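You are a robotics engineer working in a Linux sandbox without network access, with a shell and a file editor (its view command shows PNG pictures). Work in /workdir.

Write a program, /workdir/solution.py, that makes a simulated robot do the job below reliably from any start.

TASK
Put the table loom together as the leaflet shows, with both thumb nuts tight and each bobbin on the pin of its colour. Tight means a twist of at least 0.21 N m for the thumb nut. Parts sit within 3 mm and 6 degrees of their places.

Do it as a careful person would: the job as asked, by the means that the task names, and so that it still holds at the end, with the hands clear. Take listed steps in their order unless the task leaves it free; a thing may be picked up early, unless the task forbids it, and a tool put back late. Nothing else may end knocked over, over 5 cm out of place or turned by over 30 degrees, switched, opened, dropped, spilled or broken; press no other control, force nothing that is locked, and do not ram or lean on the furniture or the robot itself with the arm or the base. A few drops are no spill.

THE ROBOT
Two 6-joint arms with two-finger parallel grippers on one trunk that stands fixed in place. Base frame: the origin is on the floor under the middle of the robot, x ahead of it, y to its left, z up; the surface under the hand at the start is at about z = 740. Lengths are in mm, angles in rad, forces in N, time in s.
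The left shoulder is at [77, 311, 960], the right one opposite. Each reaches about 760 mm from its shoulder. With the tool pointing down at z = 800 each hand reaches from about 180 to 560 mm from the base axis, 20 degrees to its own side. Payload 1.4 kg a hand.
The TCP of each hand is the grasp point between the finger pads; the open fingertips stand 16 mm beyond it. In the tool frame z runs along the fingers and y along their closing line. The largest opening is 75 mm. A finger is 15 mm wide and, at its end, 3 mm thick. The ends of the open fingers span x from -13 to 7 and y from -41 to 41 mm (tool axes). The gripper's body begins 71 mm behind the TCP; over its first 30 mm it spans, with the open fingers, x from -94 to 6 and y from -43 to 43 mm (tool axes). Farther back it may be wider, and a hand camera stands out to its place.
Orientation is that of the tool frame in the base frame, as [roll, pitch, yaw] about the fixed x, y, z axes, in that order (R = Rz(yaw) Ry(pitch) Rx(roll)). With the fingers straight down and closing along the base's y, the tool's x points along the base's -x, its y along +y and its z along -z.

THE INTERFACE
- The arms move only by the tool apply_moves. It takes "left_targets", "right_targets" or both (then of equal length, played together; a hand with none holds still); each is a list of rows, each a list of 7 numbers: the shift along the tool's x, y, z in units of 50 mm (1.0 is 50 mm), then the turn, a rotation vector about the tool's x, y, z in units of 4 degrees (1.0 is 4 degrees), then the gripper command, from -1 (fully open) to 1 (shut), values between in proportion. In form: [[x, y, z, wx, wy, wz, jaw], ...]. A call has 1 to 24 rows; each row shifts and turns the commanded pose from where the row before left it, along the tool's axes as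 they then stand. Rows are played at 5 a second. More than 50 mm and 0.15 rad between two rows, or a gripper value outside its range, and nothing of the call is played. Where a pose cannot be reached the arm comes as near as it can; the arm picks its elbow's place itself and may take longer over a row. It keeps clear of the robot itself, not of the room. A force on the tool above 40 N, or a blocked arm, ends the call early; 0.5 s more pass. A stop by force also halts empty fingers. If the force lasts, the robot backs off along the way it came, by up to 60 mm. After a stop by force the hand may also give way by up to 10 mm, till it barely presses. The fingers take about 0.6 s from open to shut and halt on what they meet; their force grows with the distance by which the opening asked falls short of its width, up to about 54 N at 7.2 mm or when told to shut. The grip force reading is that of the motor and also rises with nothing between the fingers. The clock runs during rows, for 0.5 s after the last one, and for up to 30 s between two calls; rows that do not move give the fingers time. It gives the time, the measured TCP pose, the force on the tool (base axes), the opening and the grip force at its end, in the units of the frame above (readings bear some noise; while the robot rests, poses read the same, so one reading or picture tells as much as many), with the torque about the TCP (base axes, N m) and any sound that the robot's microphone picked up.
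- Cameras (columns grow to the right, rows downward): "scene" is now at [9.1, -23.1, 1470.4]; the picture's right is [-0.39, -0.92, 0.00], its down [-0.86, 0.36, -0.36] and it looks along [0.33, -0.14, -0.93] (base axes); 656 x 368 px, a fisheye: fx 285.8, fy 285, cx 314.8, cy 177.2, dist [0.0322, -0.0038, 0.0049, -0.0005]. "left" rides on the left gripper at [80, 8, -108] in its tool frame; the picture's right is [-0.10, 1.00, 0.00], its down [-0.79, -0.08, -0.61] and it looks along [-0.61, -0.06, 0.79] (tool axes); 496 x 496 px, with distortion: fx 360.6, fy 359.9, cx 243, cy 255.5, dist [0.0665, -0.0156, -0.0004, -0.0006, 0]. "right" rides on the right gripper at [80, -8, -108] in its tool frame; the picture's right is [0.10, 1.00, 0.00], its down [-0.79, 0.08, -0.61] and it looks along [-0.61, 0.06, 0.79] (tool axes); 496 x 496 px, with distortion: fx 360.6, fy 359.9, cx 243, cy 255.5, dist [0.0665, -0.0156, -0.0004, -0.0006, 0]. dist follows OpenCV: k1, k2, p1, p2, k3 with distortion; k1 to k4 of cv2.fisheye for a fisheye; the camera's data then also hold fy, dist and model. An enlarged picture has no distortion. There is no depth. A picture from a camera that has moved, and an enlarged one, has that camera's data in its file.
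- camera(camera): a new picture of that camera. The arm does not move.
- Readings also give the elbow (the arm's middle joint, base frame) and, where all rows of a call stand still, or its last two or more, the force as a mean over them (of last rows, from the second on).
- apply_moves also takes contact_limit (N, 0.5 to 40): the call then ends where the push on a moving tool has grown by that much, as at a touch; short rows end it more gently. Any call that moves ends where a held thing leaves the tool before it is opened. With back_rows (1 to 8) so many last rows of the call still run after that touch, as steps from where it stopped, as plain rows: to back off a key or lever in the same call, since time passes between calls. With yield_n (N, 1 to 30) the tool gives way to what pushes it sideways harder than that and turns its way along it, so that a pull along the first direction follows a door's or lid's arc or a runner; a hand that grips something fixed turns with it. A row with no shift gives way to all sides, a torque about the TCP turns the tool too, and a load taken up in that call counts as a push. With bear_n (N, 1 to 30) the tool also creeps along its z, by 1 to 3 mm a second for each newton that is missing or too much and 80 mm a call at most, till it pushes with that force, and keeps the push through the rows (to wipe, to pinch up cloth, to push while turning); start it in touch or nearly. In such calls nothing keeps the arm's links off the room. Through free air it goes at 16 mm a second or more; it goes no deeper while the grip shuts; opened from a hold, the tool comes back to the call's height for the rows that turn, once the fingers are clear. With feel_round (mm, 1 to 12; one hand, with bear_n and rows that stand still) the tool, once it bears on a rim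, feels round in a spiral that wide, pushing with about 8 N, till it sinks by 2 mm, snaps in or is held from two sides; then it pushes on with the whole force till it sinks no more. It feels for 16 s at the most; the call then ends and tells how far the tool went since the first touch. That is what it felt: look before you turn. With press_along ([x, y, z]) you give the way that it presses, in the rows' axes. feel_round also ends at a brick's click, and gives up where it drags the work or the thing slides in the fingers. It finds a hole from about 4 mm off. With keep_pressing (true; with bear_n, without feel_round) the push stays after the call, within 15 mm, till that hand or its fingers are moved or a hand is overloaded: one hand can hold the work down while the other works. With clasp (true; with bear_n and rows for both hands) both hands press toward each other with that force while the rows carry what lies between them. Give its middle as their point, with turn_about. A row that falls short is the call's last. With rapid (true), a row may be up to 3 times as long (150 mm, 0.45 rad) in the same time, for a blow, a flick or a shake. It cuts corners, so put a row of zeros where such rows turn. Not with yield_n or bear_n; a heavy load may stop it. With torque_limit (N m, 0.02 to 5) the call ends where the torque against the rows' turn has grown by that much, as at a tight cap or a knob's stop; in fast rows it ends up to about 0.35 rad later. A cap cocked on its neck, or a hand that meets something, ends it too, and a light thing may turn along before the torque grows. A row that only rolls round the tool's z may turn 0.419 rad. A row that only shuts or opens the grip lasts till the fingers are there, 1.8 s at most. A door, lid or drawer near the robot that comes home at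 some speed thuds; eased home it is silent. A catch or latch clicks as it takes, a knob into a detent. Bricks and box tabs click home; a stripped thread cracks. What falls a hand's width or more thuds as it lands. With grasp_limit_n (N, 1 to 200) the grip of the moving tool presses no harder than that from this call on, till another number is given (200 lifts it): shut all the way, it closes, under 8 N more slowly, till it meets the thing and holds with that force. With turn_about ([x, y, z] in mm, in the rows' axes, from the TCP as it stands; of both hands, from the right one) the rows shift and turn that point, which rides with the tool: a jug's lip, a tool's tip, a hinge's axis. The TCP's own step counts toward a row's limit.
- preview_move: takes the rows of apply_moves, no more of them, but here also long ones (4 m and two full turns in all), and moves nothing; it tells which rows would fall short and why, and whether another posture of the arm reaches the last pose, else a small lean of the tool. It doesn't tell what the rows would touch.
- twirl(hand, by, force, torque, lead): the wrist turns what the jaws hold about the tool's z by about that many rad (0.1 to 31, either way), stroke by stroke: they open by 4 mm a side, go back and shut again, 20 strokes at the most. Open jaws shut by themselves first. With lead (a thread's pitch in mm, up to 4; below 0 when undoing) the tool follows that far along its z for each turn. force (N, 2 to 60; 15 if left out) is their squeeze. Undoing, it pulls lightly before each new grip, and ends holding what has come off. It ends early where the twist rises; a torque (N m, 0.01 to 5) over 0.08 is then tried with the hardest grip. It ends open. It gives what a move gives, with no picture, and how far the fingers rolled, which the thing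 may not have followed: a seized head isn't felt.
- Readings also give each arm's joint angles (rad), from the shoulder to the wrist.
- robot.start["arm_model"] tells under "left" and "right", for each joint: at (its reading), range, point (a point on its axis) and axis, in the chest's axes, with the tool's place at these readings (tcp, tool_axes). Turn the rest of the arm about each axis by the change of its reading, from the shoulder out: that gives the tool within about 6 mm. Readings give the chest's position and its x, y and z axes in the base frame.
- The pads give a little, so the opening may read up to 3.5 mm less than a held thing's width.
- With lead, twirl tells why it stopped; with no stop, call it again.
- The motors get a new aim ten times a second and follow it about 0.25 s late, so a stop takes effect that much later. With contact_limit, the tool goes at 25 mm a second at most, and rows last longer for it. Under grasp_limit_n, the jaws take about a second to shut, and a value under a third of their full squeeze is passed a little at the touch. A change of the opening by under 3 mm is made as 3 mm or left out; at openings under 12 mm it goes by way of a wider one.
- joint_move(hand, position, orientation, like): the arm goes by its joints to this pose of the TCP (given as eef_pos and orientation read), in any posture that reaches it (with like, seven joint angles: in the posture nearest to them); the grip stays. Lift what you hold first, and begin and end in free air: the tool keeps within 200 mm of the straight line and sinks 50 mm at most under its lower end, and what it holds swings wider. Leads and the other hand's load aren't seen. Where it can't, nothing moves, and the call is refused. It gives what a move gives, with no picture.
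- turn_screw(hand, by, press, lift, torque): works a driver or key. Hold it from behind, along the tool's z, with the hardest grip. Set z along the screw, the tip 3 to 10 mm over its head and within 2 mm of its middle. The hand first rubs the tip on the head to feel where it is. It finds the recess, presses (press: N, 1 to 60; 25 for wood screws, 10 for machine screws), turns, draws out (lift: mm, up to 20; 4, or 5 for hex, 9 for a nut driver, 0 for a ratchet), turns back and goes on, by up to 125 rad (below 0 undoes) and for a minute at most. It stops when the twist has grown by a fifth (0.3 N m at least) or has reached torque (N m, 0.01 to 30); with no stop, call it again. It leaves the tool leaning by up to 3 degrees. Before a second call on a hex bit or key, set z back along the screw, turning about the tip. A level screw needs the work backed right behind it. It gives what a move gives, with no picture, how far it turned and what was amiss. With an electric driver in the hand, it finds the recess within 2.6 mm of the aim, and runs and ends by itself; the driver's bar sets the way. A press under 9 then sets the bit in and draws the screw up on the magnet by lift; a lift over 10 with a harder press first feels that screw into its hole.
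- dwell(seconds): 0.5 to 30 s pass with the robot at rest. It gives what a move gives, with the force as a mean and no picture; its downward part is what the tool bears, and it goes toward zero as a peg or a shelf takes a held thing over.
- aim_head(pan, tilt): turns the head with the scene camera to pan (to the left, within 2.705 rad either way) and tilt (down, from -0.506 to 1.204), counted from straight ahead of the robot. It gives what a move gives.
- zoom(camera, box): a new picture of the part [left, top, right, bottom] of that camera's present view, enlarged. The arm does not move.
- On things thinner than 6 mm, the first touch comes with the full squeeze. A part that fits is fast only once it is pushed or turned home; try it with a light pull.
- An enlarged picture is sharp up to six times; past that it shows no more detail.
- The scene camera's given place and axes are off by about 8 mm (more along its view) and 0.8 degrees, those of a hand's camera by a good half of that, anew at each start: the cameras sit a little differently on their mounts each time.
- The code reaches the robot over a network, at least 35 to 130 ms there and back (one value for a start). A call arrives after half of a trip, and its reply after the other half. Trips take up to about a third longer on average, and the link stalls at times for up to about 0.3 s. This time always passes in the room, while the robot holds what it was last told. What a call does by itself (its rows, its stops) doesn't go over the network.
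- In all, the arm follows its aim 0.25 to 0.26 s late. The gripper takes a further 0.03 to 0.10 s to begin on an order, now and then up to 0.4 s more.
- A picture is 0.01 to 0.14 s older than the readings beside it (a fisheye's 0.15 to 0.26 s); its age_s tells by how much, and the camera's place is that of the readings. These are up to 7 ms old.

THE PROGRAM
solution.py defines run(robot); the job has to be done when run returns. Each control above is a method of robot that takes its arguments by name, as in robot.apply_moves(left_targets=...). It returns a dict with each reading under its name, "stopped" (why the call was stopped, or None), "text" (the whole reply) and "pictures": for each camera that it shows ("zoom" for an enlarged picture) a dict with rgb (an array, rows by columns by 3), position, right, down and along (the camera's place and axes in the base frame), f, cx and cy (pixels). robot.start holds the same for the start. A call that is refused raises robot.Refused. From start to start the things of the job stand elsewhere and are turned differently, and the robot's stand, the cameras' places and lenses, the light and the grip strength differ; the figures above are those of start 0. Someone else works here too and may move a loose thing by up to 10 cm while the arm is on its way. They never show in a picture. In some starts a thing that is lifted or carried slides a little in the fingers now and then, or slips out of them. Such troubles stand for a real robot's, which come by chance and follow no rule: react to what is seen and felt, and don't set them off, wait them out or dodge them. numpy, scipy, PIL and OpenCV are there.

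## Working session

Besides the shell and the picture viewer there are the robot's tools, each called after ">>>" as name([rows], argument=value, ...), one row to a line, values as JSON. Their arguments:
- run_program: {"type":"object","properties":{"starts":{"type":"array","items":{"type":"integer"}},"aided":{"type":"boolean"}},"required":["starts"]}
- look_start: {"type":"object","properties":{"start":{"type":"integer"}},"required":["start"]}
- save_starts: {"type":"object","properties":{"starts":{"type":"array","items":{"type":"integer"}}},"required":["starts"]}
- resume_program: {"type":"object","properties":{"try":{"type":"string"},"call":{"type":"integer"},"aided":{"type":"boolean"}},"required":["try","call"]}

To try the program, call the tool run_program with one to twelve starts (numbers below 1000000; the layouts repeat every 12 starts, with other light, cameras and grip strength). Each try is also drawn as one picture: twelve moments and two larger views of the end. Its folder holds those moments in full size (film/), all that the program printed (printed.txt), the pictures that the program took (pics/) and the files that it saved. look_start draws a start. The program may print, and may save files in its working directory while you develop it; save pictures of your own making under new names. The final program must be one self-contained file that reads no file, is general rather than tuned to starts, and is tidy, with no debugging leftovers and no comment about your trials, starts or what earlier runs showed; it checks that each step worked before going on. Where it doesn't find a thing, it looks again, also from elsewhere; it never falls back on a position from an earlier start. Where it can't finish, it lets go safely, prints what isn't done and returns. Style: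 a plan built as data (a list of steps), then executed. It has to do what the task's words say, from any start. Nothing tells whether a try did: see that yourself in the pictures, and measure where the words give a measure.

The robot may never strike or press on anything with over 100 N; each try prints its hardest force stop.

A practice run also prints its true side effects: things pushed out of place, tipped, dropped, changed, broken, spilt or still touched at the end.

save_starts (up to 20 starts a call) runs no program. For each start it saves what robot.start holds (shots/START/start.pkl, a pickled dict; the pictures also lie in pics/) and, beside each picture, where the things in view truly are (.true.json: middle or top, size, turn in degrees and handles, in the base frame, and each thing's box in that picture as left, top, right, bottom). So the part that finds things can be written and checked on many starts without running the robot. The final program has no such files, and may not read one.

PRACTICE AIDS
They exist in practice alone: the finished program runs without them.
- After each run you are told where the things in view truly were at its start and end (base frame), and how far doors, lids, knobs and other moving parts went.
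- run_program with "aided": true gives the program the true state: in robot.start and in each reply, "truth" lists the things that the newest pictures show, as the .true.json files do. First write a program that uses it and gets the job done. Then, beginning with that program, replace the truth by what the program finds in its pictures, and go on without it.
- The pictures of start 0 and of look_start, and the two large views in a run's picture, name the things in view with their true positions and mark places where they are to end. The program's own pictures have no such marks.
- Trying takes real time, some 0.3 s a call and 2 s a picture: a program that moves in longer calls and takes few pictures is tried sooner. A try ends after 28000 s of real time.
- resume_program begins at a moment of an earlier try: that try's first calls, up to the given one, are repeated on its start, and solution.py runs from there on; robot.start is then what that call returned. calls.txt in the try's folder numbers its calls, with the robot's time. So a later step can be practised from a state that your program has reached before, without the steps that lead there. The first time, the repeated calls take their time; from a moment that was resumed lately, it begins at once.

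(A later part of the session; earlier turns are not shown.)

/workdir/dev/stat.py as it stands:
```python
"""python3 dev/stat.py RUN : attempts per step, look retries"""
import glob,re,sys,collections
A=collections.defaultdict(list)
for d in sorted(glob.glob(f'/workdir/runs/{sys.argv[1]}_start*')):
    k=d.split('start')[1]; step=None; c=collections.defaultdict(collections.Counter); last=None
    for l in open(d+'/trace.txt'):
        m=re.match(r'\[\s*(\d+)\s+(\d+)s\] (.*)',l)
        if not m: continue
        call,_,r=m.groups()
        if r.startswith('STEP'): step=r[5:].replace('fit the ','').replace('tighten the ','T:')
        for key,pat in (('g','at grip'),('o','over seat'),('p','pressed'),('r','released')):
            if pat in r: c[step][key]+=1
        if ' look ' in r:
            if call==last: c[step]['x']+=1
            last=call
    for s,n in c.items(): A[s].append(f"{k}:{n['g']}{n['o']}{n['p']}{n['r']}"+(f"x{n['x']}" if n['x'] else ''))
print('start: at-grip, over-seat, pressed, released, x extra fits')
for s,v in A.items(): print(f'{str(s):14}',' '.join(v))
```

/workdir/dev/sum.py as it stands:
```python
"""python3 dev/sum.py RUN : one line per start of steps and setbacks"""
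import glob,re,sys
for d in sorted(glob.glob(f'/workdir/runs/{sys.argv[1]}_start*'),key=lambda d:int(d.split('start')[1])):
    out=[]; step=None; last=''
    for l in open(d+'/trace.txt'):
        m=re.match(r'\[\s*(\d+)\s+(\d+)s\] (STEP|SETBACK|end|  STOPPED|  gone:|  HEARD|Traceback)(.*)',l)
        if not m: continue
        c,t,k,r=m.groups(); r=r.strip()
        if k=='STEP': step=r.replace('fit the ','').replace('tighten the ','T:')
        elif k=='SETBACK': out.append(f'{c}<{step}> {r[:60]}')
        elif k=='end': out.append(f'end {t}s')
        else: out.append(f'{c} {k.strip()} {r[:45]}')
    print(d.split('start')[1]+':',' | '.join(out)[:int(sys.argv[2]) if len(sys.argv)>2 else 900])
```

>>> run_program(starts=[48,49,50,51,52,53,54,55,56,57,58,59], aided=true)

```text
start 48: the program ran to its end; ended at 1231 s after 793 calls; force stops 0; side effects: none; picture: runs/031_start48/film.png
truly, at the start (base frame, mm): loom side middle [560.0, 295.0, 797.0], turned -90.0 degrees; top rail middle [560.0, 195.0, 750.0], turned -90.0 degrees; loom side middle [560.0, 245.0, 797.0], turned -90.0 degrees; top rail middle [560.0, 145.0, 750.0], turned -90.0 degrees; kilim roller middle [585.0, -322.0, 760.0], turned -91.0 degrees; warp roller middle [648.0, -323.0, 760.0], turned -91.0 degrees; slatted heddle middle [560.0, 95.0, 803.0], turned 0.0 degrees; weaving comb middle [483.0, -411.0, 790.0], turned -1.0 degrees; red bobbin middle [519.0, -353.0, 766.0], turned -91.0 degrees; blue bobbin middle [521.0, -229.0, 766.0], turned -91.0 degrees; yellow bobbin middle [520.0, -291.0, 766.0], turned -91.0 degrees; thumb nut middle [459.0, -260.0, 751.0], turned 89.0 degrees; thumb nut middle [458.0, -325.0, 751.0], turned 89.0 degrees; red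 yarn tray middle [554.0, -322.0, 747.0], turned -91.0 degrees; yellow t-shirt middle [635.0, 434.0, 775.0], its own corners (two of the hem, then the upper outer ends) [[655.0, 345.0, 754.0], [669.0, 429.0, 742.0], [706.0, 504.0, 741.0], [545.0, 395.0, 744.0]], the middle of its top edge [593.0, 520.0, 744.0], 22% lying open; orange napkin middle [619.0, -567.0, 758.0], its own corners [[628.0, -548.0, 741.0], [722.0, -592.0, 741.0], [531.0, -557.0, 780.0], [483.0, -553.0, 741.0]], 22% lying open
truly, at the end (base frame, mm): loom side middle [610.0, 5.0, 801.0], turned -90.0 degrees; top rail middle [610.0, 5.0, 838.0], turned -90.0 degrees; loom side middle [610.0, -145.0, 801.0], turned -90.0 degrees; top rail middle [609.0, -145.0, 838.0], turned -90.0 degrees; kilim roller middle [550.0, -70.0, 818.0], turned -90.0 degrees; warp roller middle [670.0, -71.0, 818.0], turned -90.0 degrees; slatted heddle middle [610.0, -70.0, 807.0], turned -90.0 degrees; weaving comb middle [485.0, -134.0, 794.0], turned 90.0 degrees; red bobbin middle [485.0, 8.0, 784.0], turned -78.0 degrees; blue bobbin middle [484.0, -34.0, 784.0], turned -40.0 degrees; yellow bobbin middle [484.0, -76.0, 784.0], turned -71.0 degrees; thumb nut middle [610.0, -145.0, 851.0], turned 165.0 degrees; thumb nut middle [610.0, 5.0, 851.0], turned 86.0 degrees; red yarn tray middle [554.0, -322.0, 747.0], turned -91.0 degrees; yellow t-shirt middle [635.0, 434.0, 775.0], its own corners (two of the hem, then the upper outer ends) [[655.0, 345.0, 754.0], [669.0, 429.0, 742.0], [706.0, 504.0, 741.0], [545.0, 395.0, 744.0]], the middle of its top edge [593.0, 520.0, 744.0], 22% lying open; red frame tray middle [560.0, 195.0, 747.0], turned -90.0 degrees
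The loom is put together.

start 49: the program ran to its end; ended at 1281 s after 850 calls; force stops 0; side effects: none; picture: runs/031_start49/film.png
truly, at the start (base frame, mm): loom side middle [560.0, 295.0, 797.0], turned -90.0 degrees; top rail middle [560.0, 195.0, 750.0], turned -90.0 degrees; loom side middle [560.0, 245.0, 797.0], turned -90.0 degrees; top rail middle [560.0, 145.0, 750.0], turned -90.0 degrees; kilim roller middle [585.0, -340.0, 760.0], turned -91.0 degrees; warp roller middle [648.0, -342.0, 760.0], turned -91.0 degrees; slatted heddle middle [560.0, 95.0, 803.0], turned 0.0 degrees; weaving comb middle [483.0, -429.0, 790.0], turned -1.0 degrees; red bobbin middle [520.0, -371.0, 766.0], turned -91.0 degrees; blue bobbin middle [522.0, -247.0, 766.0], turned -91.0 degrees; yellow bobbin middle [508.0, -325.0, 766.0], turned -81.0 degrees; thumb nut middle [459.0, -278.0, 751.0], turned 89.0 degrees; thumb nut middle [458.0, -343.0, 751.0], turned 89.0 degrees; red yarn tray middle [554.0, -340.0, 747.0], turned -91.0 degrees; yellow t-shirt middle [635.0, 434.0, 775.0], its own corners (two of the hem, then the upper outer ends) [[656.0, 344.0, 754.0], [669.0, 429.0, 742.0], [707.0, 504.0, 741.0], [545.0, 395.0, 744.0]], the middle of its top edge [594.0, 520.0, 744.0], 22% lying open; orange napkin middle [619.0, -567.0, 758.0], its own corners [[627.0, -548.0, 741.0], [721.0, -593.0, 741.0], [531.0, -557.0, 780.0], [483.0, -553.0, 741.0]], 22% lying open
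truly, at the end (base frame, mm): loom side middle [610.0, 5.0, 801.0], turned -90.0 degrees; top rail middle [609.0, 5.0, 838.0], turned -90.0 degrees; loom side middle [610.0, -145.0, 801.0], turned -90.0 degrees; top rail middle [610.0, -145.0, 838.0], turned -90.0 degrees; kilim roller middle [550.0, -68.0, 818.0], turned -90.0 degrees; warp roller middle [670.0, -68.0, 818.0], turned -90.0 degrees; slatted heddle middle [610.0, -70.0, 807.0], turned -90.0 degrees; weaving comb middle [485.0, -133.0, 794.0], turned 90.0 degrees; red bobbin middle [485.0, 9.0, 784.0], turned -57.0 degrees; blue bobbin middle [484.0, -33.0, 784.0], turned -42.0 degrees; yellow bobbin middle [484.0, -75.0, 784.0], turned -11.0 degrees; thumb nut middle [610.0, -145.0, 851.0], turned 167.0 degrees; thumb nut middle [610.0, 5.0, 851.0], turned 175.0 degrees; red yarn tray middle [555.0, -340.0, 747.0], turned -91.0 degrees; red frame tray middle [560.0, 195.0, 747.0], turned -90.0 degrees; yellow t-shirt middle [635.0, 434.0, 775.0], its own corners (two of the hem, then the upper outer ends) [[656.0, 344.0, 754.0], [669.0, 429.0, 742.0], [707.0, 504.0, 741.0], [545.0, 395.0, 744.0]], the middle of its top edge [594.0, 520.0, 744.0], 22% lying open
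The loom is put together.

start 50: the program ran to its end; ended at 1283 s after 835 calls; force stops 0; side effects: none; picture: runs/031_start50/film.png
truly, at the start (base frame, mm): loom side middle [560.0, 295.0, 797.0], turned -90.0 degrees; top rail middle [560.0, 195.0, 750.0], turned -90.0 degrees; loom side middle [560.0, 245.0, 797.0], turned -90.0 degrees; top rail middle [560.0, 145.0, 750.0], turned -90.0 degrees; kilim roller middle [581.0, -336.0, 760.0], turned -88.0 degrees; warp roller middle [644.0, -334.0, 760.0], turned -88.0 degrees; slatted heddle middle [560.0, 95.0, 803.0], turned 0.0 degrees; weaving comb middle [482.0, -429.0, 790.0], turned 2.0 degrees; red bobbin middle [534.0, -390.0, 766.0], turned 97.0 degrees; blue bobbin middle [513.0, -246.0, 766.0], turned -88.0 degrees; yellow bobbin middle [524.0, -327.0, 766.0], turned 145.0 degrees; thumb nut middle [452.0, -280.0, 751.0], turned 92.0 degrees; thumb nut middle [454.0, -345.0, 751.0], turned 92.0 degrees; red yarn tray middle [550.0, -337.0, 747.0], turned -88.0 degrees; yellow t-shirt middle [635.0, 434.0, 775.0], its own corners (two of the hem, then the upper outer ends) [[656.0, 344.0, 754.0], [669.0, 429.0, 742.0], [707.0, 504.0, 741.0], [545.0, 395.0, 744.0]], the middle of its top edge [594.0, 520.0, 744.0], 22% lying open; orange napkin middle [619.0, -567.0, 758.0], its own corners [[627.0, -548.0, 741.0], [721.0, -593.0, 741.0], [531.0, -557.0, 780.0], [483.0, -553.0, 741.0]], 22% lying open
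truly, at the end (base frame, mm): loom side middle [611.0, 5.0, 801.0], turned -90.0 degrees; top rail middle [610.0, 5.0, 838.0], turned -90.0 degrees; loom side middle [611.0, -145.0, 801.0], turned -90.0 degrees; top rail middle [612.0, -146.0, 838.0], turned -90.0 degrees; kilim roller middle [551.0, -69.0, 818.0], turned -90.0 degrees; warp roller middle [670.0, -69.0, 818.0], turned -90.0 degrees; slatted heddle middle [611.0, -71.0, 807.0], turned -90.0 degrees; weaving comb middle [486.0, -134.0, 794.0], turned 90.0 degrees; red bobbin middle [485.0, 7.0, 784.0], turned 148.0 degrees; blue bobbin middle [485.0, -35.0, 784.0], turned -23.0 degrees; yellow bobbin middle [485.0, -76.0, 784.0], turned 166.0 degrees; thumb nut middle [611.0, -145.0, 851.0], turned 171.0 degrees; thumb nut middle [611.0, 5.0, 851.0], turned 175.0 degrees; red yarn tray middle [551.0, -337.0, 747.0], turned -88.0 degrees; red frame tray middle [560.0, 195.0, 747.0], turned -90.0 degrees; yellow t-shirt middle [635.0, 434.0, 775.0], its own corners (two of the hem, then the upper outer ends) [[656.0, 344.0, 754.0], [669.0, 429.0, 742.0], [707.0, 504.0, 741.0], [545.0, 395.0, 744.0]], the middle of its top edge [594.0, 520.0, 744.0], 22% lying open
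The loom is put together.

start 51: the program ran to its end; ended at 1339 s after 866 calls; force stops 0; side effects: none; picture: runs/031_start51/film.png
truly, at the start (base frame, mm): loom side middle [560.0, 395.0, 797.0], turned -90.0 degrees; top rail middle [560.0, 295.0, 750.0], turned -90.0 degrees; loom side middle [560.0, 345.0, 797.0], turned -90.0 degrees; top rail middle [560.0, 245.0, 750.0], turned -90.0 degrees; kilim roller middle [591.0, -235.0, 760.0], turned -90.0 degrees; warp roller middle [654.0, -235.0, 760.0], turned -90.0 degrees; slatted heddle middle [560.0, 195.0, 803.0], turned 0.0 degrees; weaving comb middle [490.0, -325.0, 790.0], turned 0.0 degrees; red bobbin middle [526.0, -267.0, 766.0], turned -90.0 degrees; blue bobbin middle [526.0, -143.0, 766.0], turned -90.0 degrees; yellow bobbin middle [541.0, -200.0, 766.0], turned 30.0 degrees; thumb nut middle [464.0, -175.0, 751.0], turned 90.0 degrees; thumb nut middle [464.0, -240.0, 751.0], turned 90.0 degrees; orange napkin middle [619.0, -467.0, 758.0], its own corners [[628.0, -448.0, 741.0], [721.0, -492.0, 741.0], [531.0, -457.0, 780.0], [483.0, -453.0, 741.0]], 22% lying open; red yarn tray middle [560.0, -235.0, 747.0], turned -90.0 degrees; red frame tray middle [560.0, 295.0, 747.0], turned -90.0 degrees
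truly, at the end (base frame, mm): loom side middle [610.0, 105.0, 801.0], turned -90.0 degrees; top rail middle [609.0, 105.0, 838.0], turned -90.0 degrees; loom side middle [610.0, -45.0, 801.0], turned -90.0 degrees; top rail middle [610.0, -45.0, 838.0], turned -90.0 degrees; kilim roller middle [550.0, 28.0, 818.0], turned -90.0 degrees; warp roller middle [670.0, 29.0, 818.0], turned -90.0 degrees; slatted heddle middle [610.0, 30.0, 807.0], turned -90.0 degrees; weaving comb middle [485.0, -34.0, 794.0], turned 90.0 degrees; red bobbin middle [485.0, 108.0, 784.0], turned -65.0 degrees; blue bobbin middle [485.0, 66.0, 784.0], turned -118.0 degrees; yellow bobbin middle [485.0, 24.0, 784.0], turned 63.0 degrees; thumb nut middle [610.0, -45.0, 851.0], turned 154.0 degrees; thumb nut middle [610.0, 105.0, 851.0], turned 46.0 degrees; red frame tray middle [560.0, 295.0, 747.0], turned -90.0 degrees; red yarn tray middle [561.0, -235.0, 747.0], turned -90.0 degrees; orange napkin middle [619.0, -467.0, 758.0], its own corners [[628.0, -448.0, 741.0], [721.0, -492.0, 741.0], [531.0, -457.0, 780.0], [483.0, -453.0, 741.0]], 22% lying open
The loom is put together.

start 52: the program ran to its end; ended at 1386 s after 846 calls; force stops 0; side effects: none; picture: runs/031_start52/film.png
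truly, at the start (base frame, mm): loom side middle [560.0, 245.0, 797.0], turned -90.0 degrees; top rail middle [560.0, 145.0, 750.0], turned -90.0 degrees; loom side middle [560.0, 195.0, 797.0], turned -90.0 degrees; top rail middle [560.0, 95.0, 750.0], turned -90.0 degrees; kilim roller middle [587.0, -381.0, 760.0], turned -90.0 degrees; warp roller middle [650.0, -381.0, 760.0], turned -90.0 degrees; slatted heddle middle [560.0, 45.0, 803.0], turned 0.0 degrees; weaving comb middle [486.0, -471.0, 790.0], turned 0.0 degrees; red bobbin middle [540.0, -395.0, 766.0], turned -179.0 degrees; blue bobbin middle [523.0, -289.0, 766.0], turned -90.0 degrees; yellow bobbin middle [522.0, -351.0, 766.0], turned -90.0 degrees; thumb nut middle [461.0, -321.0, 751.0], turned 90.0 degrees; thumb nut middle [460.0, -386.0, 751.0], turned 90.0 degrees; red yarn tray middle [556.0, -381.0, 747.0], turned -90.0 degrees; yellow t-shirt middle [635.0, 384.0, 775.0], its own corners (two of the hem, then the upper outer ends) [[656.0, 294.0, 754.0], [669.0, 379.0, 742.0], [707.0, 454.0, 741.0], [545.0, 345.0, 744.0]], the middle of its top edge [594.0, 470.0, 744.0], 22% lying open; orange napkin middle [619.0, -617.0, 758.0], its own corners [[627.0, -598.0, 741.0], [721.0, -643.0, 741.0], [531.0, -607.0, 780.0], [483.0, -603.0, 741.0]], 22% lying open
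truly, at the end (base frame, mm): loom side middle [610.0, -45.0, 801.0], turned -90.0 degrees; top rail middle [611.0, -45.0, 838.0], turned -90.0 degrees; loom side middle [609.0, -195.0, 801.0], turned -90.0 degrees; top rail middle [609.0, -196.0, 838.0], turned -90.0 degrees; kilim roller middle [550.0, -122.0, 818.0], turned -90.0 degrees; warp roller middle [670.0, -120.0, 818.0], turned -90.0 degrees; slatted heddle middle [610.0, -121.0, 807.0], turned -90.0 degrees; weaving comb middle [485.0, -184.0, 794.0], turned 90.0 degrees; red bobbin middle [484.0, -42.0, 784.0], turned -169.0 degrees; blue bobbin middle [485.0, -85.0, 784.0], turned -19.0 degrees; yellow bobbin middle [484.0, -126.0, 784.0], turned -30.0 degrees; thumb nut middle [609.0, -195.0, 851.0], turned 163.0 degrees; thumb nut middle [610.0, -45.0, 851.0], turned 92.0 degrees; red yarn tray middle [557.0, -381.0, 747.0], turned -90.0 degrees; yellow t-shirt middle [635.0, 384.0, 775.0], its own corners (two of the hem, then the upper outer ends) [[656.0, 294.0, 754.0], [669.0, 379.0, 742.0], [707.0, 454.0, 741.0], [545.0, 345.0, 744.0]], the middle of its top edge [594.0, 470.0, 744.0], 22% lying open; red frame tray middle [552.0, 136.0, 747.0], turned -90.0 degrees
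The loom is put together.

start 53: the program ran to its end; ended at 1588 s after 975 calls; force stops 0; side effects: none; picture: runs/031_start53/film.png
truly, at the start (base frame, mm): loom side middle [549.0, 237.0, 797.0], turned -86.0 degrees; top rail middle [555.0, 138.0, 750.0], turned -86.0 degrees; loom side middle [552.0, 188.0, 797.0], turned -86.0 degrees; top rail middle [558.0, 88.0, 750.0], turned -86.0 degrees; kilim roller middle [584.0, -376.0, 760.0], turned -87.0 degrees; warp roller middle [647.0, -373.0, 760.0], turned -87.0 degrees; slatted heddle middle [561.0, 38.0, 803.0], turned 4.0 degrees; weaving comb middle [487.0, -471.0, 790.0], turned 3.0 degrees; red bobbin middle [521.0, -411.0, 766.0], turned -87.0 degrees; blue bobbin middle [515.0, -287.0, 766.0], turned -87.0 degrees; yellow bobbin middle [518.0, -349.0, 766.0], turned -87.0 degrees; thumb nut middle [454.0, -322.0, 751.0], turned 93.0 degrees; thumb nut middle [457.0, -387.0, 751.0], turned 93.0 degrees; red frame tray middle [555.0, 138.0, 747.0], turned -86.0 degrees; red yarn tray middle [553.0, -378.0, 747.0], turned -87.0 degrees; loom board middle [585.0, -120.0, 766.0], turned -90.0 degrees
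truly, at the end (base frame, mm): loom side middle [609.0, -45.0, 801.0], turned -91.0 degrees; top rail middle [609.0, -45.0, 838.0], turned -91.0 degrees; loom side middle [610.0, -195.0, 801.0], turned -90.0 degrees; top rail middle [609.0, -196.0, 838.0], turned -90.0 degrees; kilim roller middle [550.0, -120.0, 818.0], turned -90.0 degrees; warp roller middle [669.0, -119.0, 818.0], turned -90.0 degrees; slatted heddle middle [609.0, -120.0, 807.0], turned -90.0 degrees; weaving comb middle [484.0, -184.0, 794.0], turned 90.0 degrees; red bobbin middle [484.0, -42.0, 784.0], turned -48.0 degrees; blue bobbin middle [484.0, -84.0, 784.0], turned -18.0 degrees; yellow bobbin middle [484.0, -126.0, 784.0], turned -68.0 degrees; thumb nut middle [610.0, -195.0, 851.0], turned 107.0 degrees; thumb nut middle [609.0, -45.0, 851.0], turned 103.0 degrees; red yarn tray middle [553.0, -378.0, 747.0], turned -87.0 degrees; yellow t-shirt middle [635.0, 384.0, 775.0], its own corners (two of the hem, then the upper outer ends) [[656.0, 294.0, 754.0], [669.0, 379.0, 742.0], [707.0, 454.0, 741.0], [545.0, 345.0, 744.0]], the middle of its top edge [594.0, 470.0, 744.0], 22% lying open; red frame tray middle [555.0, 138.0, 747.0], turned -86.0 degrees
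The loom is put together.

start 54: the program ran to its end; ended at 1410 s after 908 calls; force stops 0; side effects: none; picture: runs/031_start54/film.png
truly, at the start (base frame, mm): loom side middle [560.0, 395.0, 797.0], turned -90.0 degrees; top rail middle [560.0, 295.0, 750.0], turned -90.0 degrees; loom side middle [560.0, 345.0, 797.0], turned -90.0 degrees; top rail middle [560.0, 245.0, 750.0], turned -90.0 degrees; kilim roller middle [580.0, -235.0, 760.0], turned -91.0 degrees; warp roller middle [643.0, -236.0, 760.0], turned -91.0 degrees; slatted heddle middle [560.0, 195.0, 803.0], turned 0.0 degrees; weaving comb middle [478.0, -324.0, 790.0], turned -1.0 degrees; red bobbin middle [515.0, -266.0, 766.0], turned -91.0 degrees; blue bobbin middle [517.0, -142.0, 766.0], turned -91.0 degrees; yellow bobbin middle [516.0, -204.0, 766.0], turned -91.0 degrees; thumb nut middle [454.0, -173.0, 751.0], turned 89.0 degrees; thumb nut middle [453.0, -238.0, 751.0], turned 89.0 degrees; orange napkin middle [619.0, -467.0, 758.0], its own corners [[628.0, -448.0, 741.0], [721.0, -492.0, 741.0], [531.0, -457.0, 780.0], [483.0, -453.0, 741.0]], 22% lying open; red yarn tray middle [550.0, -235.0, 747.0], turned -91.0 degrees
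truly, at the end (base frame, mm): loom side middle [611.0, 105.0, 801.0], turned -90.0 degrees; top rail middle [612.0, 105.0, 838.0], turned -90.0 degrees; loom side middle [611.0, -45.0, 801.0], turned -90.0 degrees; top rail middle [611.0, -46.0, 838.0], turned -90.0 degrees; kilim roller middle [551.0, 29.0, 818.0], turned -90.0 degrees; warp roller middle [671.0, 27.0, 818.0], turned -90.0 degrees; slatted heddle middle [611.0, 30.0, 807.0], turned -90.0 degrees; weaving comb middle [485.0, -33.0, 794.0], turned 90.0 degrees; red bobbin middle [486.0, 109.0, 784.0], turned -67.0 degrees; blue bobbin middle [486.0, 67.0, 784.0], turned -146.0 degrees; yellow bobbin middle [485.0, 24.0, 784.0], turned -61.0 degrees; thumb nut middle [611.0, -45.0, 851.0], turned 143.0 degrees; thumb nut middle [611.0, 105.0, 851.0], turned 36.0 degrees; red frame tray middle [560.0, 295.0, 747.0], turned -90.0 degrees; red yarn tray middle [551.0, -235.0, 747.0], turned -91.0 degrees; orange napkin middle [619.0, -467.0, 758.0], its own corners [[628.0, -448.0, 741.0], [721.0, -492.0, 741.0], [531.0, -457.0, 780.0], [483.0, -453.0, 741.0]], 22% lying open
The loom is put together.

start 55: the program ran to its end; ended at 1442 s after 952 calls; force stops 0; side effects: none; picture: runs/031_start55/film.png
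truly, at the start (base frame, mm): loom side middle [560.0, 295.0, 797.0], turned -90.0 degrees; top rail middle [560.0, 195.0, 750.0], turned -90.0 degrees; loom side middle [560.0, 245.0, 797.0], turned -90.0 degrees; top rail middle [560.0, 145.0, 750.0], turned -90.0 degrees; kilim roller middle [598.0, -336.0, 760.0], turned -88.0 degrees; warp roller middle [661.0, -334.0, 760.0], turned -88.0 degrees; slatted heddle middle [560.0, 95.0, 803.0], turned 0.0 degrees; weaving comb middle [500.0, -429.0, 790.0], turned 2.0 degrees; red bobbin middle [523.0, -369.0, 766.0], turned -167.0 degrees; blue bobbin middle [530.0, -246.0, 766.0], turned -88.0 degrees; yellow bobbin middle [532.0, -308.0, 766.0], turned -88.0 degrees; thumb nut middle [469.0, -280.0, 751.0], turned 92.0 degrees; thumb nut middle [471.0, -345.0, 751.0], turned 92.0 degrees; yellow t-shirt middle [635.0, 434.0, 775.0], its own corners (two of the hem, then the upper outer ends) [[656.0, 344.0, 754.0], [669.0, 429.0, 742.0], [707.0, 504.0, 741.0], [545.0, 395.0, 744.0]], the middle of its top edge [594.0, 520.0, 744.0], 22% lying open; red yarn tray middle [567.0, -337.0, 747.0], turned -88.0 degrees; orange napkin middle [619.0, -567.0, 758.0], its own corners [[627.0, -548.0, 741.0], [721.0, -593.0, 741.0], [531.0, -557.0, 780.0], [483.0, -553.0, 741.0]], 22% lying open
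truly, at the end (base frame, mm): loom side middle [609.0, 5.0, 801.0], turned -90.0 degrees; top rail middle [610.0, 5.0, 838.0], turned -90.0 degrees; loom side middle [610.0, -145.0, 801.0], turned -90.0 degrees; top rail middle [610.0, -145.0, 838.0], turned -90.0 degrees; kilim roller middle [549.0, -72.0, 818.0], turned -90.0 degrees; warp roller middle [669.0, -72.0, 818.0], turned -90.0 degrees; slatted heddle middle [610.0, -70.0, 807.0], turned -90.0 degrees; weaving comb middle [485.0, -134.0, 794.0], turned 90.0 degrees; red bobbin middle [484.0, 8.0, 784.0], turned -138.0 degrees; blue bobbin middle [484.0, -34.0, 784.0], turned -38.0 degrees; yellow bobbin middle [484.0, -76.0, 784.0], turned -68.0 degrees; thumb nut middle [610.0, -145.0, 851.0], turned 166.0 degrees; thumb nut middle [609.0, 5.0, 851.0], turned 90.0 degrees; red yarn tray middle [568.0, -337.0, 747.0], turned -88.0 degrees; red frame tray middle [560.0, 195.0, 747.0], turned -90.0 degrees; yellow t-shirt middle [635.0, 434.0, 775.0], its own corners (two of the hem, then the upper outer ends) [[656.0, 344.0, 754.0], [669.0, 429.0, 742.0], [707.0, 504.0, 741.0], [545.0, 395.0, 744.0]], the middle of its top edge [594.0, 520.0, 744.0], 22% lying open
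The loom is put together.

start 56: the program ran to its end; ended at 1267 s after 808 calls; force stops 0; side effects: none; picture: runs/031_start56/film.png
truly, at the start (base frame, mm): loom side middle [560.0, 295.0, 797.0], turned -90.0 degrees; top rail middle [560.0, 195.0, 750.0], turned -90.0 degrees; loom side middle [560.0, 245.0, 797.0], turned -90.0 degrees; top rail middle [560.0, 145.0, 750.0], turned -90.0 degrees; kilim roller middle [596.0, -325.0, 760.0], turned -92.0 degrees; warp roller middle [659.0, -328.0, 760.0], turned -92.0 degrees; slatted heddle middle [560.0, 95.0, 803.0], turned 0.0 degrees; weaving comb middle [492.0, -411.0, 790.0], turned -2.0 degrees; red bobbin middle [530.0, -354.0, 766.0], turned -92.0 degrees; blue bobbin middle [535.0, -231.0, 766.0], turned -92.0 degrees; yellow bobbin middle [533.0, -292.0, 766.0], turned -92.0 degrees; thumb nut middle [472.0, -260.0, 751.0], turned 88.0 degrees; thumb nut middle [469.0, -325.0, 751.0], turned 88.0 degrees; yellow t-shirt middle [635.0, 434.0, 775.0], its own corners (two of the hem, then the upper outer ends) [[656.0, 344.0, 754.0], [669.0, 429.0, 742.0], [707.0, 504.0, 741.0], [545.0, 395.0, 744.0]], the middle of its top edge [594.0, 520.0, 744.0], 22% lying open; red yarn tray middle [566.0, -324.0, 747.0], turned -92.0 degrees; orange napkin middle [619.0, -567.0, 758.0], its own corners [[627.0, -548.0, 741.0], [721.0, -593.0, 741.0], [531.0, -557.0, 780.0], [483.0, -553.0, 741.0]], 22% lying open
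truly, at the end (base frame, mm): loom side middle [611.0, 5.0, 801.0], turned -90.0 degrees; top rail middle [611.0, 5.0, 838.0], turned -90.0 degrees; loom side middle [610.0, -145.0, 801.0], turned -90.0 degrees; top rail middle [610.0, -146.0, 838.0], turned -90.0 degrees; kilim roller middle [551.0, -69.0, 818.0], turned -90.0 degrees; warp roller middle [671.0, -69.0, 818.0], turned -90.0 degrees; slatted heddle middle [610.0, -71.0, 807.0], turned -90.0 degrees; weaving comb middle [485.0, -134.0, 794.0], turned 90.0 degrees; red bobbin middle [485.0, 8.0, 784.0], turned -53.0 degrees; blue bobbin middle [484.0, -34.0, 784.0], turned -43.0 degrees; yellow bobbin middle [485.0, -76.0, 784.0], turned -72.0 degrees; thumb nut middle [610.0, -145.0, 851.0], turned 154.0 degrees; thumb nut middle [611.0, 5.0, 851.0], turned 77.0 degrees; red yarn tray middle [567.0, -324.0, 747.0], turned -92.0 degrees; yellow t-shirt middle [635.0, 434.0, 775.0], its own corners (two of the hem, then the upper outer ends) [[656.0, 344.0, 754.0], [669.0, 429.0, 742.0], [707.0, 504.0, 741.0], [545.0, 395.0, 744.0]], the middle of its top edge [594.0, 520.0, 744.0], 22% lying open; red frame tray middle [560.0, 195.0, 747.0], turned -90.0 degrees
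The loom is put together.

start 57: the program ran to its end; ended at 1253 s after 820 calls; force stops 0; side effects: none; picture: runs/031_start57/film.png
truly, at the start (base frame, mm): loom side middle [560.0, 395.0, 797.0], turned -90.0 degrees; top rail middle [560.0, 295.0, 750.0], turned -90.0 degrees; loom side middle [560.0, 345.0, 797.0], turned -90.0 degrees; top rail middle [560.0, 245.0, 750.0], turned -90.0 degrees; kilim roller middle [591.0, -235.0, 760.0], turned -90.0 degrees; warp roller middle [654.0, -235.0, 760.0], turned -90.0 degrees; slatted heddle middle [560.0, 195.0, 803.0], turned 0.0 degrees; weaving comb middle [490.0, -325.0, 790.0], turned 0.0 degrees; red bobbin middle [526.0, -267.0, 766.0], turned -90.0 degrees; blue bobbin middle [526.0, -143.0, 766.0], turned -90.0 degrees; yellow bobbin middle [513.0, -210.0, 766.0], turned 85.0 degrees; thumb nut middle [464.0, -175.0, 751.0], turned 90.0 degrees; thumb nut middle [464.0, -240.0, 751.0], turned 90.0 degrees; red frame tray middle [560.0, 295.0, 747.0], turned -90.0 degrees; loom board middle [585.0, 30.0, 766.0], turned -90.0 degrees; orange napkin middle [619.0, -467.0, 758.0], its own corners [[628.0, -448.0, 741.0], [721.0, -492.0, 741.0], [531.0, -457.0, 780.0], [483.0, -453.0, 741.0]], 22% lying open
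truly, at the end (base frame, mm): loom side middle [610.0, 105.0, 801.0], turned -90.0 degrees; top rail middle [610.0, 105.0, 838.0], turned -90.0 degrees; loom side middle [609.0, -45.0, 801.0], turned -90.0 degrees; top rail middle [609.0, -45.0, 838.0], turned -90.0 degrees; kilim roller middle [550.0, 28.0, 818.0], turned -91.0 degrees; warp roller middle [670.0, 29.0, 818.0], turned -90.0 degrees; slatted heddle middle [610.0, 30.0, 807.0], turned -90.0 degrees; weaving comb middle [485.0, -33.0, 794.0], turned 90.0 degrees; red bobbin middle [485.0, 108.0, 784.0], turned -70.0 degrees; blue bobbin middle [485.0, 67.0, 784.0], turned -141.0 degrees; yellow bobbin middle [484.0, 24.0, 784.0], turned 98.0 degrees; thumb nut middle [609.0, -45.0, 851.0], turned 149.0 degrees; thumb nut middle [610.0, 105.0, 851.0], turned 35.0 degrees; red frame tray middle [560.0, 295.0, 747.0], turned -90.0 degrees; red yarn tray middle [561.0, -235.0, 747.0], turned -90.0 degrees; orange napkin middle [619.0, -467.0, 758.0], its own corners [[628.0, -448.0, 741.0], [721.0, -492.0, 741.0], [531.0, -457.0, 780.0], [483.0, -453.0, 741.0]], 22% lying open
The loom is put together.

start 58: the program ran to its end; ended at 1348 s after 879 calls; force stops 0; side effects: none; picture: runs/031_start58/film.png
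truly, at the start (base frame, mm): loom side middle [560.0, 345.0, 797.0], turned -90.0 degrees; top rail middle [560.0, 245.0, 750.0], turned -90.0 degrees; loom side middle [560.0, 295.0, 797.0], turned -90.0 degrees; top rail middle [560.0, 195.0, 750.0], turned -90.0 degrees; kilim roller middle [602.0, -291.0, 760.0], turned -91.0 degrees; warp roller middle [665.0, -292.0, 760.0], turned -91.0 degrees; slatted heddle middle [560.0, 145.0, 803.0], turned 0.0 degrees; weaving comb middle [499.0, -379.0, 790.0], turned -1.0 degrees; red bobbin middle [536.0, -322.0, 766.0], turned -91.0 degrees; blue bobbin middle [539.0, -198.0, 766.0], turned -91.0 degrees; yellow bobbin middle [538.0, -260.0, 766.0], turned -91.0 degrees; thumb nut middle [476.0, -229.0, 751.0], turned 89.0 degrees; thumb nut middle [475.0, -294.0, 751.0], turned 89.0 degrees; red yarn tray middle [571.0, -290.0, 747.0], turned -91.0 degrees; orange napkin middle [619.0, -517.0, 758.0], its own corners [[627.0, -498.0, 741.0], [721.0, -543.0, 741.0], [531.0, -507.0, 780.0], [483.0, -503.0, 741.0]], 22% lying open; yellow t-shirt middle [635.0, 484.0, 775.0], its own corners (two of the hem, then the upper outer ends) [[656.0, 394.0, 754.0], [669.0, 479.0, 742.0], [707.0, 554.0, 741.0], [545.0, 445.0, 744.0]], the middle of its top edge [594.0, 570.0, 744.0], 22% lying open
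truly, at the end (base frame, mm): loom side middle [610.0, 55.0, 801.0], turned -90.0 degrees; top rail middle [611.0, 55.0, 838.0], turned -90.0 degrees; loom side middle [610.0, -95.0, 801.0], turned -90.0 degrees; top rail middle [610.0, -96.0, 838.0], turned -90.0 degrees; kilim roller middle [551.0, -21.0, 818.0], turned -90.0 degrees; warp roller middle [670.0, -21.0, 818.0], turned -90.0 degrees; slatted heddle middle [610.0, -21.0, 807.0], turned -90.0 degrees; weaving comb middle [485.0, -84.0, 794.0], turned 90.0 degrees; red bobbin middle [485.0, 58.0, 784.0], turned -67.0 degrees; blue bobbin middle [485.0, 15.0, 784.0], turned -29.0 degrees; yellow bobbin middle [485.0, -26.0, 784.0], turned -61.0 degrees; thumb nut middle [610.0, -95.0, 851.0], turned 156.0 degrees; thumb nut middle [610.0, 55.0, 851.0], turned 177.0 degrees; red yarn tray middle [572.0, -290.0, 747.0], turned -91.0 degrees; red frame tray middle [560.0, 245.0, 747.0], turned -90.0 degrees; yellow t-shirt middle [635.0, 484.0, 775.0], its own corners (two of the hem, then the upper outer ends) [[656.0, 394.0, 754.0], [669.0, 479.0, 742.0], [707.0, 554.0, 741.0], [545.0, 445.0, 744.0]], the middle of its top edge [594.0, 570.0, 744.0], 22% lying open
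The loom is put together.

start 59: the program ran to its end; ended at 1254 s after 778 calls; force stops 0; side effects: none; picture: runs/031_start59/film.png
truly, at the start (base frame, mm): loom side middle [560.0, 295.0, 797.0], turned -90.0 degrees; top rail middle [560.0, 195.0, 750.0], turned -90.0 degrees; loom side middle [560.0, 245.0, 797.0], turned -90.0 degrees; top rail middle [560.0, 145.0, 750.0], turned -90.0 degrees; kilim roller middle [601.0, -331.0, 760.0], turned -90.0 degrees; warp roller middle [664.0, -331.0, 760.0], turned -90.0 degrees; slatted heddle middle [560.0, 95.0, 803.0], turned 0.0 degrees; weaving comb middle [500.0, -422.0, 790.0], turned 0.0 degrees; red bobbin middle [536.0, -363.0, 766.0], turned -90.0 degrees; blue bobbin middle [536.0, -239.0, 766.0], turned -90.0 degrees; yellow bobbin middle [536.0, -301.0, 766.0], turned -90.0 degrees; thumb nut middle [474.0, -272.0, 751.0], turned 90.0 degrees; thumb nut middle [474.0, -337.0, 751.0], turned 90.0 degrees; red yarn tray middle [570.0, -331.0, 747.0], turned -90.0 degrees; yellow t-shirt middle [635.0, 434.0, 775.0], its own corners (two of the hem, then the upper outer ends) [[656.0, 344.0, 754.0], [669.0, 429.0, 742.0], [707.0, 504.0, 741.0], [545.0, 395.0, 744.0]], the middle of its top edge [594.0, 520.0, 744.0], 22% lying open; orange napkin middle [619.0, -567.0, 758.0], its own corners [[627.0, -548.0, 741.0], [721.0, -593.0, 741.0], [531.0, -557.0, 780.0], [483.0, -553.0, 741.0]], 22% lying open
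truly, at the end (base frame, mm): loom side middle [610.0, 5.0, 801.0], turned -90.0 degrees; top rail middle [610.0, 5.0, 838.0], turned -90.0 degrees; loom side middle [610.0, -145.0, 801.0], turned -90.0 degrees; top rail middle [610.0, -146.0, 838.0], turned -90.0 degrees; kilim roller middle [551.0, -70.0, 818.0], turned -90.0 degrees; warp roller middle [670.0, -70.0, 818.0], turned -90.0 degrees; slatted heddle middle [610.0, -71.0, 807.0], turned -90.0 degrees; weaving comb middle [485.0, -134.0, 794.0], turned 90.0 degrees; red bobbin middle [485.0, 7.0, 784.0], turned -80.0 degrees; blue bobbin middle [485.0, -35.0, 784.0], turned -49.0 degrees; yellow bobbin middle [485.0, -76.0, 784.0], turned -68.0 degrees; thumb nut middle [610.0, -145.0, 851.0], turned 163.0 degrees; thumb nut middle [610.0, 5.0, 851.0], turned -173.0 degrees; red yarn tray middle [571.0, -331.0, 747.0], turned -90.0 degrees; red frame tray middle [560.0, 195.0, 747.0], turned -90.0 degrees; yellow t-shirt middle [635.0, 434.0, 775.0], its own corners (two of the hem, then the upper outer ends) [[656.0, 344.0, 754.0], [669.0, 429.0, 742.0], [707.0, 504.0, 741.0], [545.0, 395.0, 744.0]], the middle of its top edge [594.0, 520.0, 744.0], 22% lying open
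The loom is put together.
```

```bash
cd /workdir; cp -r src /workdir/dev/src_031; python3 dev/sum.py 031 900; python3 dev/stat.py 031; grep -c "stroke lagged" runs/031_start*/trace.txt
```

```text
48: 521 gone: bobbin red [ 517.7 -351.7  743.4] | end 2911s
49: end 3110s
50: 330<right nut> the bobbin nearby is not seen | 339 gone: bobbin blue [ 511.9 -244.6  744.2] | end 3020s
51: 172 STOPPED right: stopped in row 3 (right hand): the hel | 172<warp roller> stopped in row 3 (right hand): the held thing left the tool; | end 3035s
52: end 3121s
53: end 3507s
54: 885 STOPPED right: stopped in row 15 (right hand): the he | 885<comb> stopped in row 15 (right hand): the held thing left the tool | end 3161s
55: 237<warp roller> the warp roller does not sit in its place | 329 gone: nut None [ 468.3 -280.5  743.5] | 329 gone: nut None [ 470.4 -345.2  743.6] | end 3244s
56: end 3066s
57: end 2878s
58: 645<T:left nut> something is in the way | 712<yellow bobbin> something is in the way | end 3221s
59: end 2979s
start: at-grip, over-seat, pressed, released, x extra fits
right side     48:1111 49:1111 50:1111 51:1111 52:2111 53:2111 54:2111 55:1211 56:1111 57:1111 58:1111 59:1111
left side      48:1111 49:1211 50:1421x1 51:1111 52:1111 53:1111 54:1111 55:1111 56:1111 57:1111 58:3111 59:1111
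heddle         48:1311 49:1811x1 50:1311 51:1411 52:2111x4 53:1311x4 54:1311x1 55:1311x1 56:1211 57:1111 58:1311 59:1311
warp roller    48:1111 49:1311 50:1111 51:2211 52:1111 53:1311 54:1111 55:5733 56:1111 57:1111 58:1111 59:1111
kilim roller   48:1111 49:1111 50:1111 51:1111 52:1111 53:1211 54:1111 55:2111 56:1111 57:1111 58:1211 59:3111
right rail     48:1121 49:1311 50:1111 51:1111 52:1111 53:1211 54:1111 55:1111 56:1111 57:1111 58:1321 59:1111
left rail      48:1111 49:1211 50:1111 51:1111 52:1111 53:1751 54:1111 55:1311 56:1111 57:1111 58:1111 59:1111
right nut      48:1111 49:1111 50:1451 51:1111 52:1111 53:1111 54:1411 55:1511 56:1111 57:1231 58:1111 59:1111
T:right nut    48:1000 49:1000 50:3000x1 51:1000 52:1000 53:1000 54:3000 55:3000 56:1000 57:1000 58:3000 59:1000
left nut       48:1111 49:1111 50:1211 51:1331x1 52:1111 53:2771 54:1511 55:1211 56:1311 57:1311 58:1111 59:1111
T:left nut     48:1000 49:2000 50:1000 51:2000 52:1000 53:1000 54:5000 55:1000 56:1000 57:2000 58:5000 59:1000
yellow bobbin  48:1111 49:1211 50:1111 51:1111 52:1211 53:1111 54:1111 55:1531x1 56:1111 57:1111 58:1111 59:1111
blue bobbin    48:1121 49:1211 50:1111 51:1111 52:1111 53:1111 54:1111 55:1111 56:1111 57:1111 58:1111 59:1121
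red bobbin     48:1111x1 49:1111 50:1111 51:1211 52:2111x3 53:1111 54:1121 55:1111 56:1211 57:1111 58:3111 59:1111
comb           48:1111 49:1111 50:1111 51:1121x1 52:1111 53:1211 54:1100 55:1111 56:1111 57:1211 58:1121x1 59:1111
runs/031_start48/trace.txt:0
runs/031_start49/trace.txt:1
runs/031_start50/trace.txt:0
runs/031_start51/trace.txt:1
runs/031_start52/trace.txt:0
runs/031_start53/trace.txt:0
runs/031_start54/trace.txt:3
runs/031_start55/trace.txt:1
runs/031_start56/trace.txt:0
runs/031_start57/trace.txt:1
runs/031_start58/trace.txt:5
runs/031_start59/trace.txt:0
```

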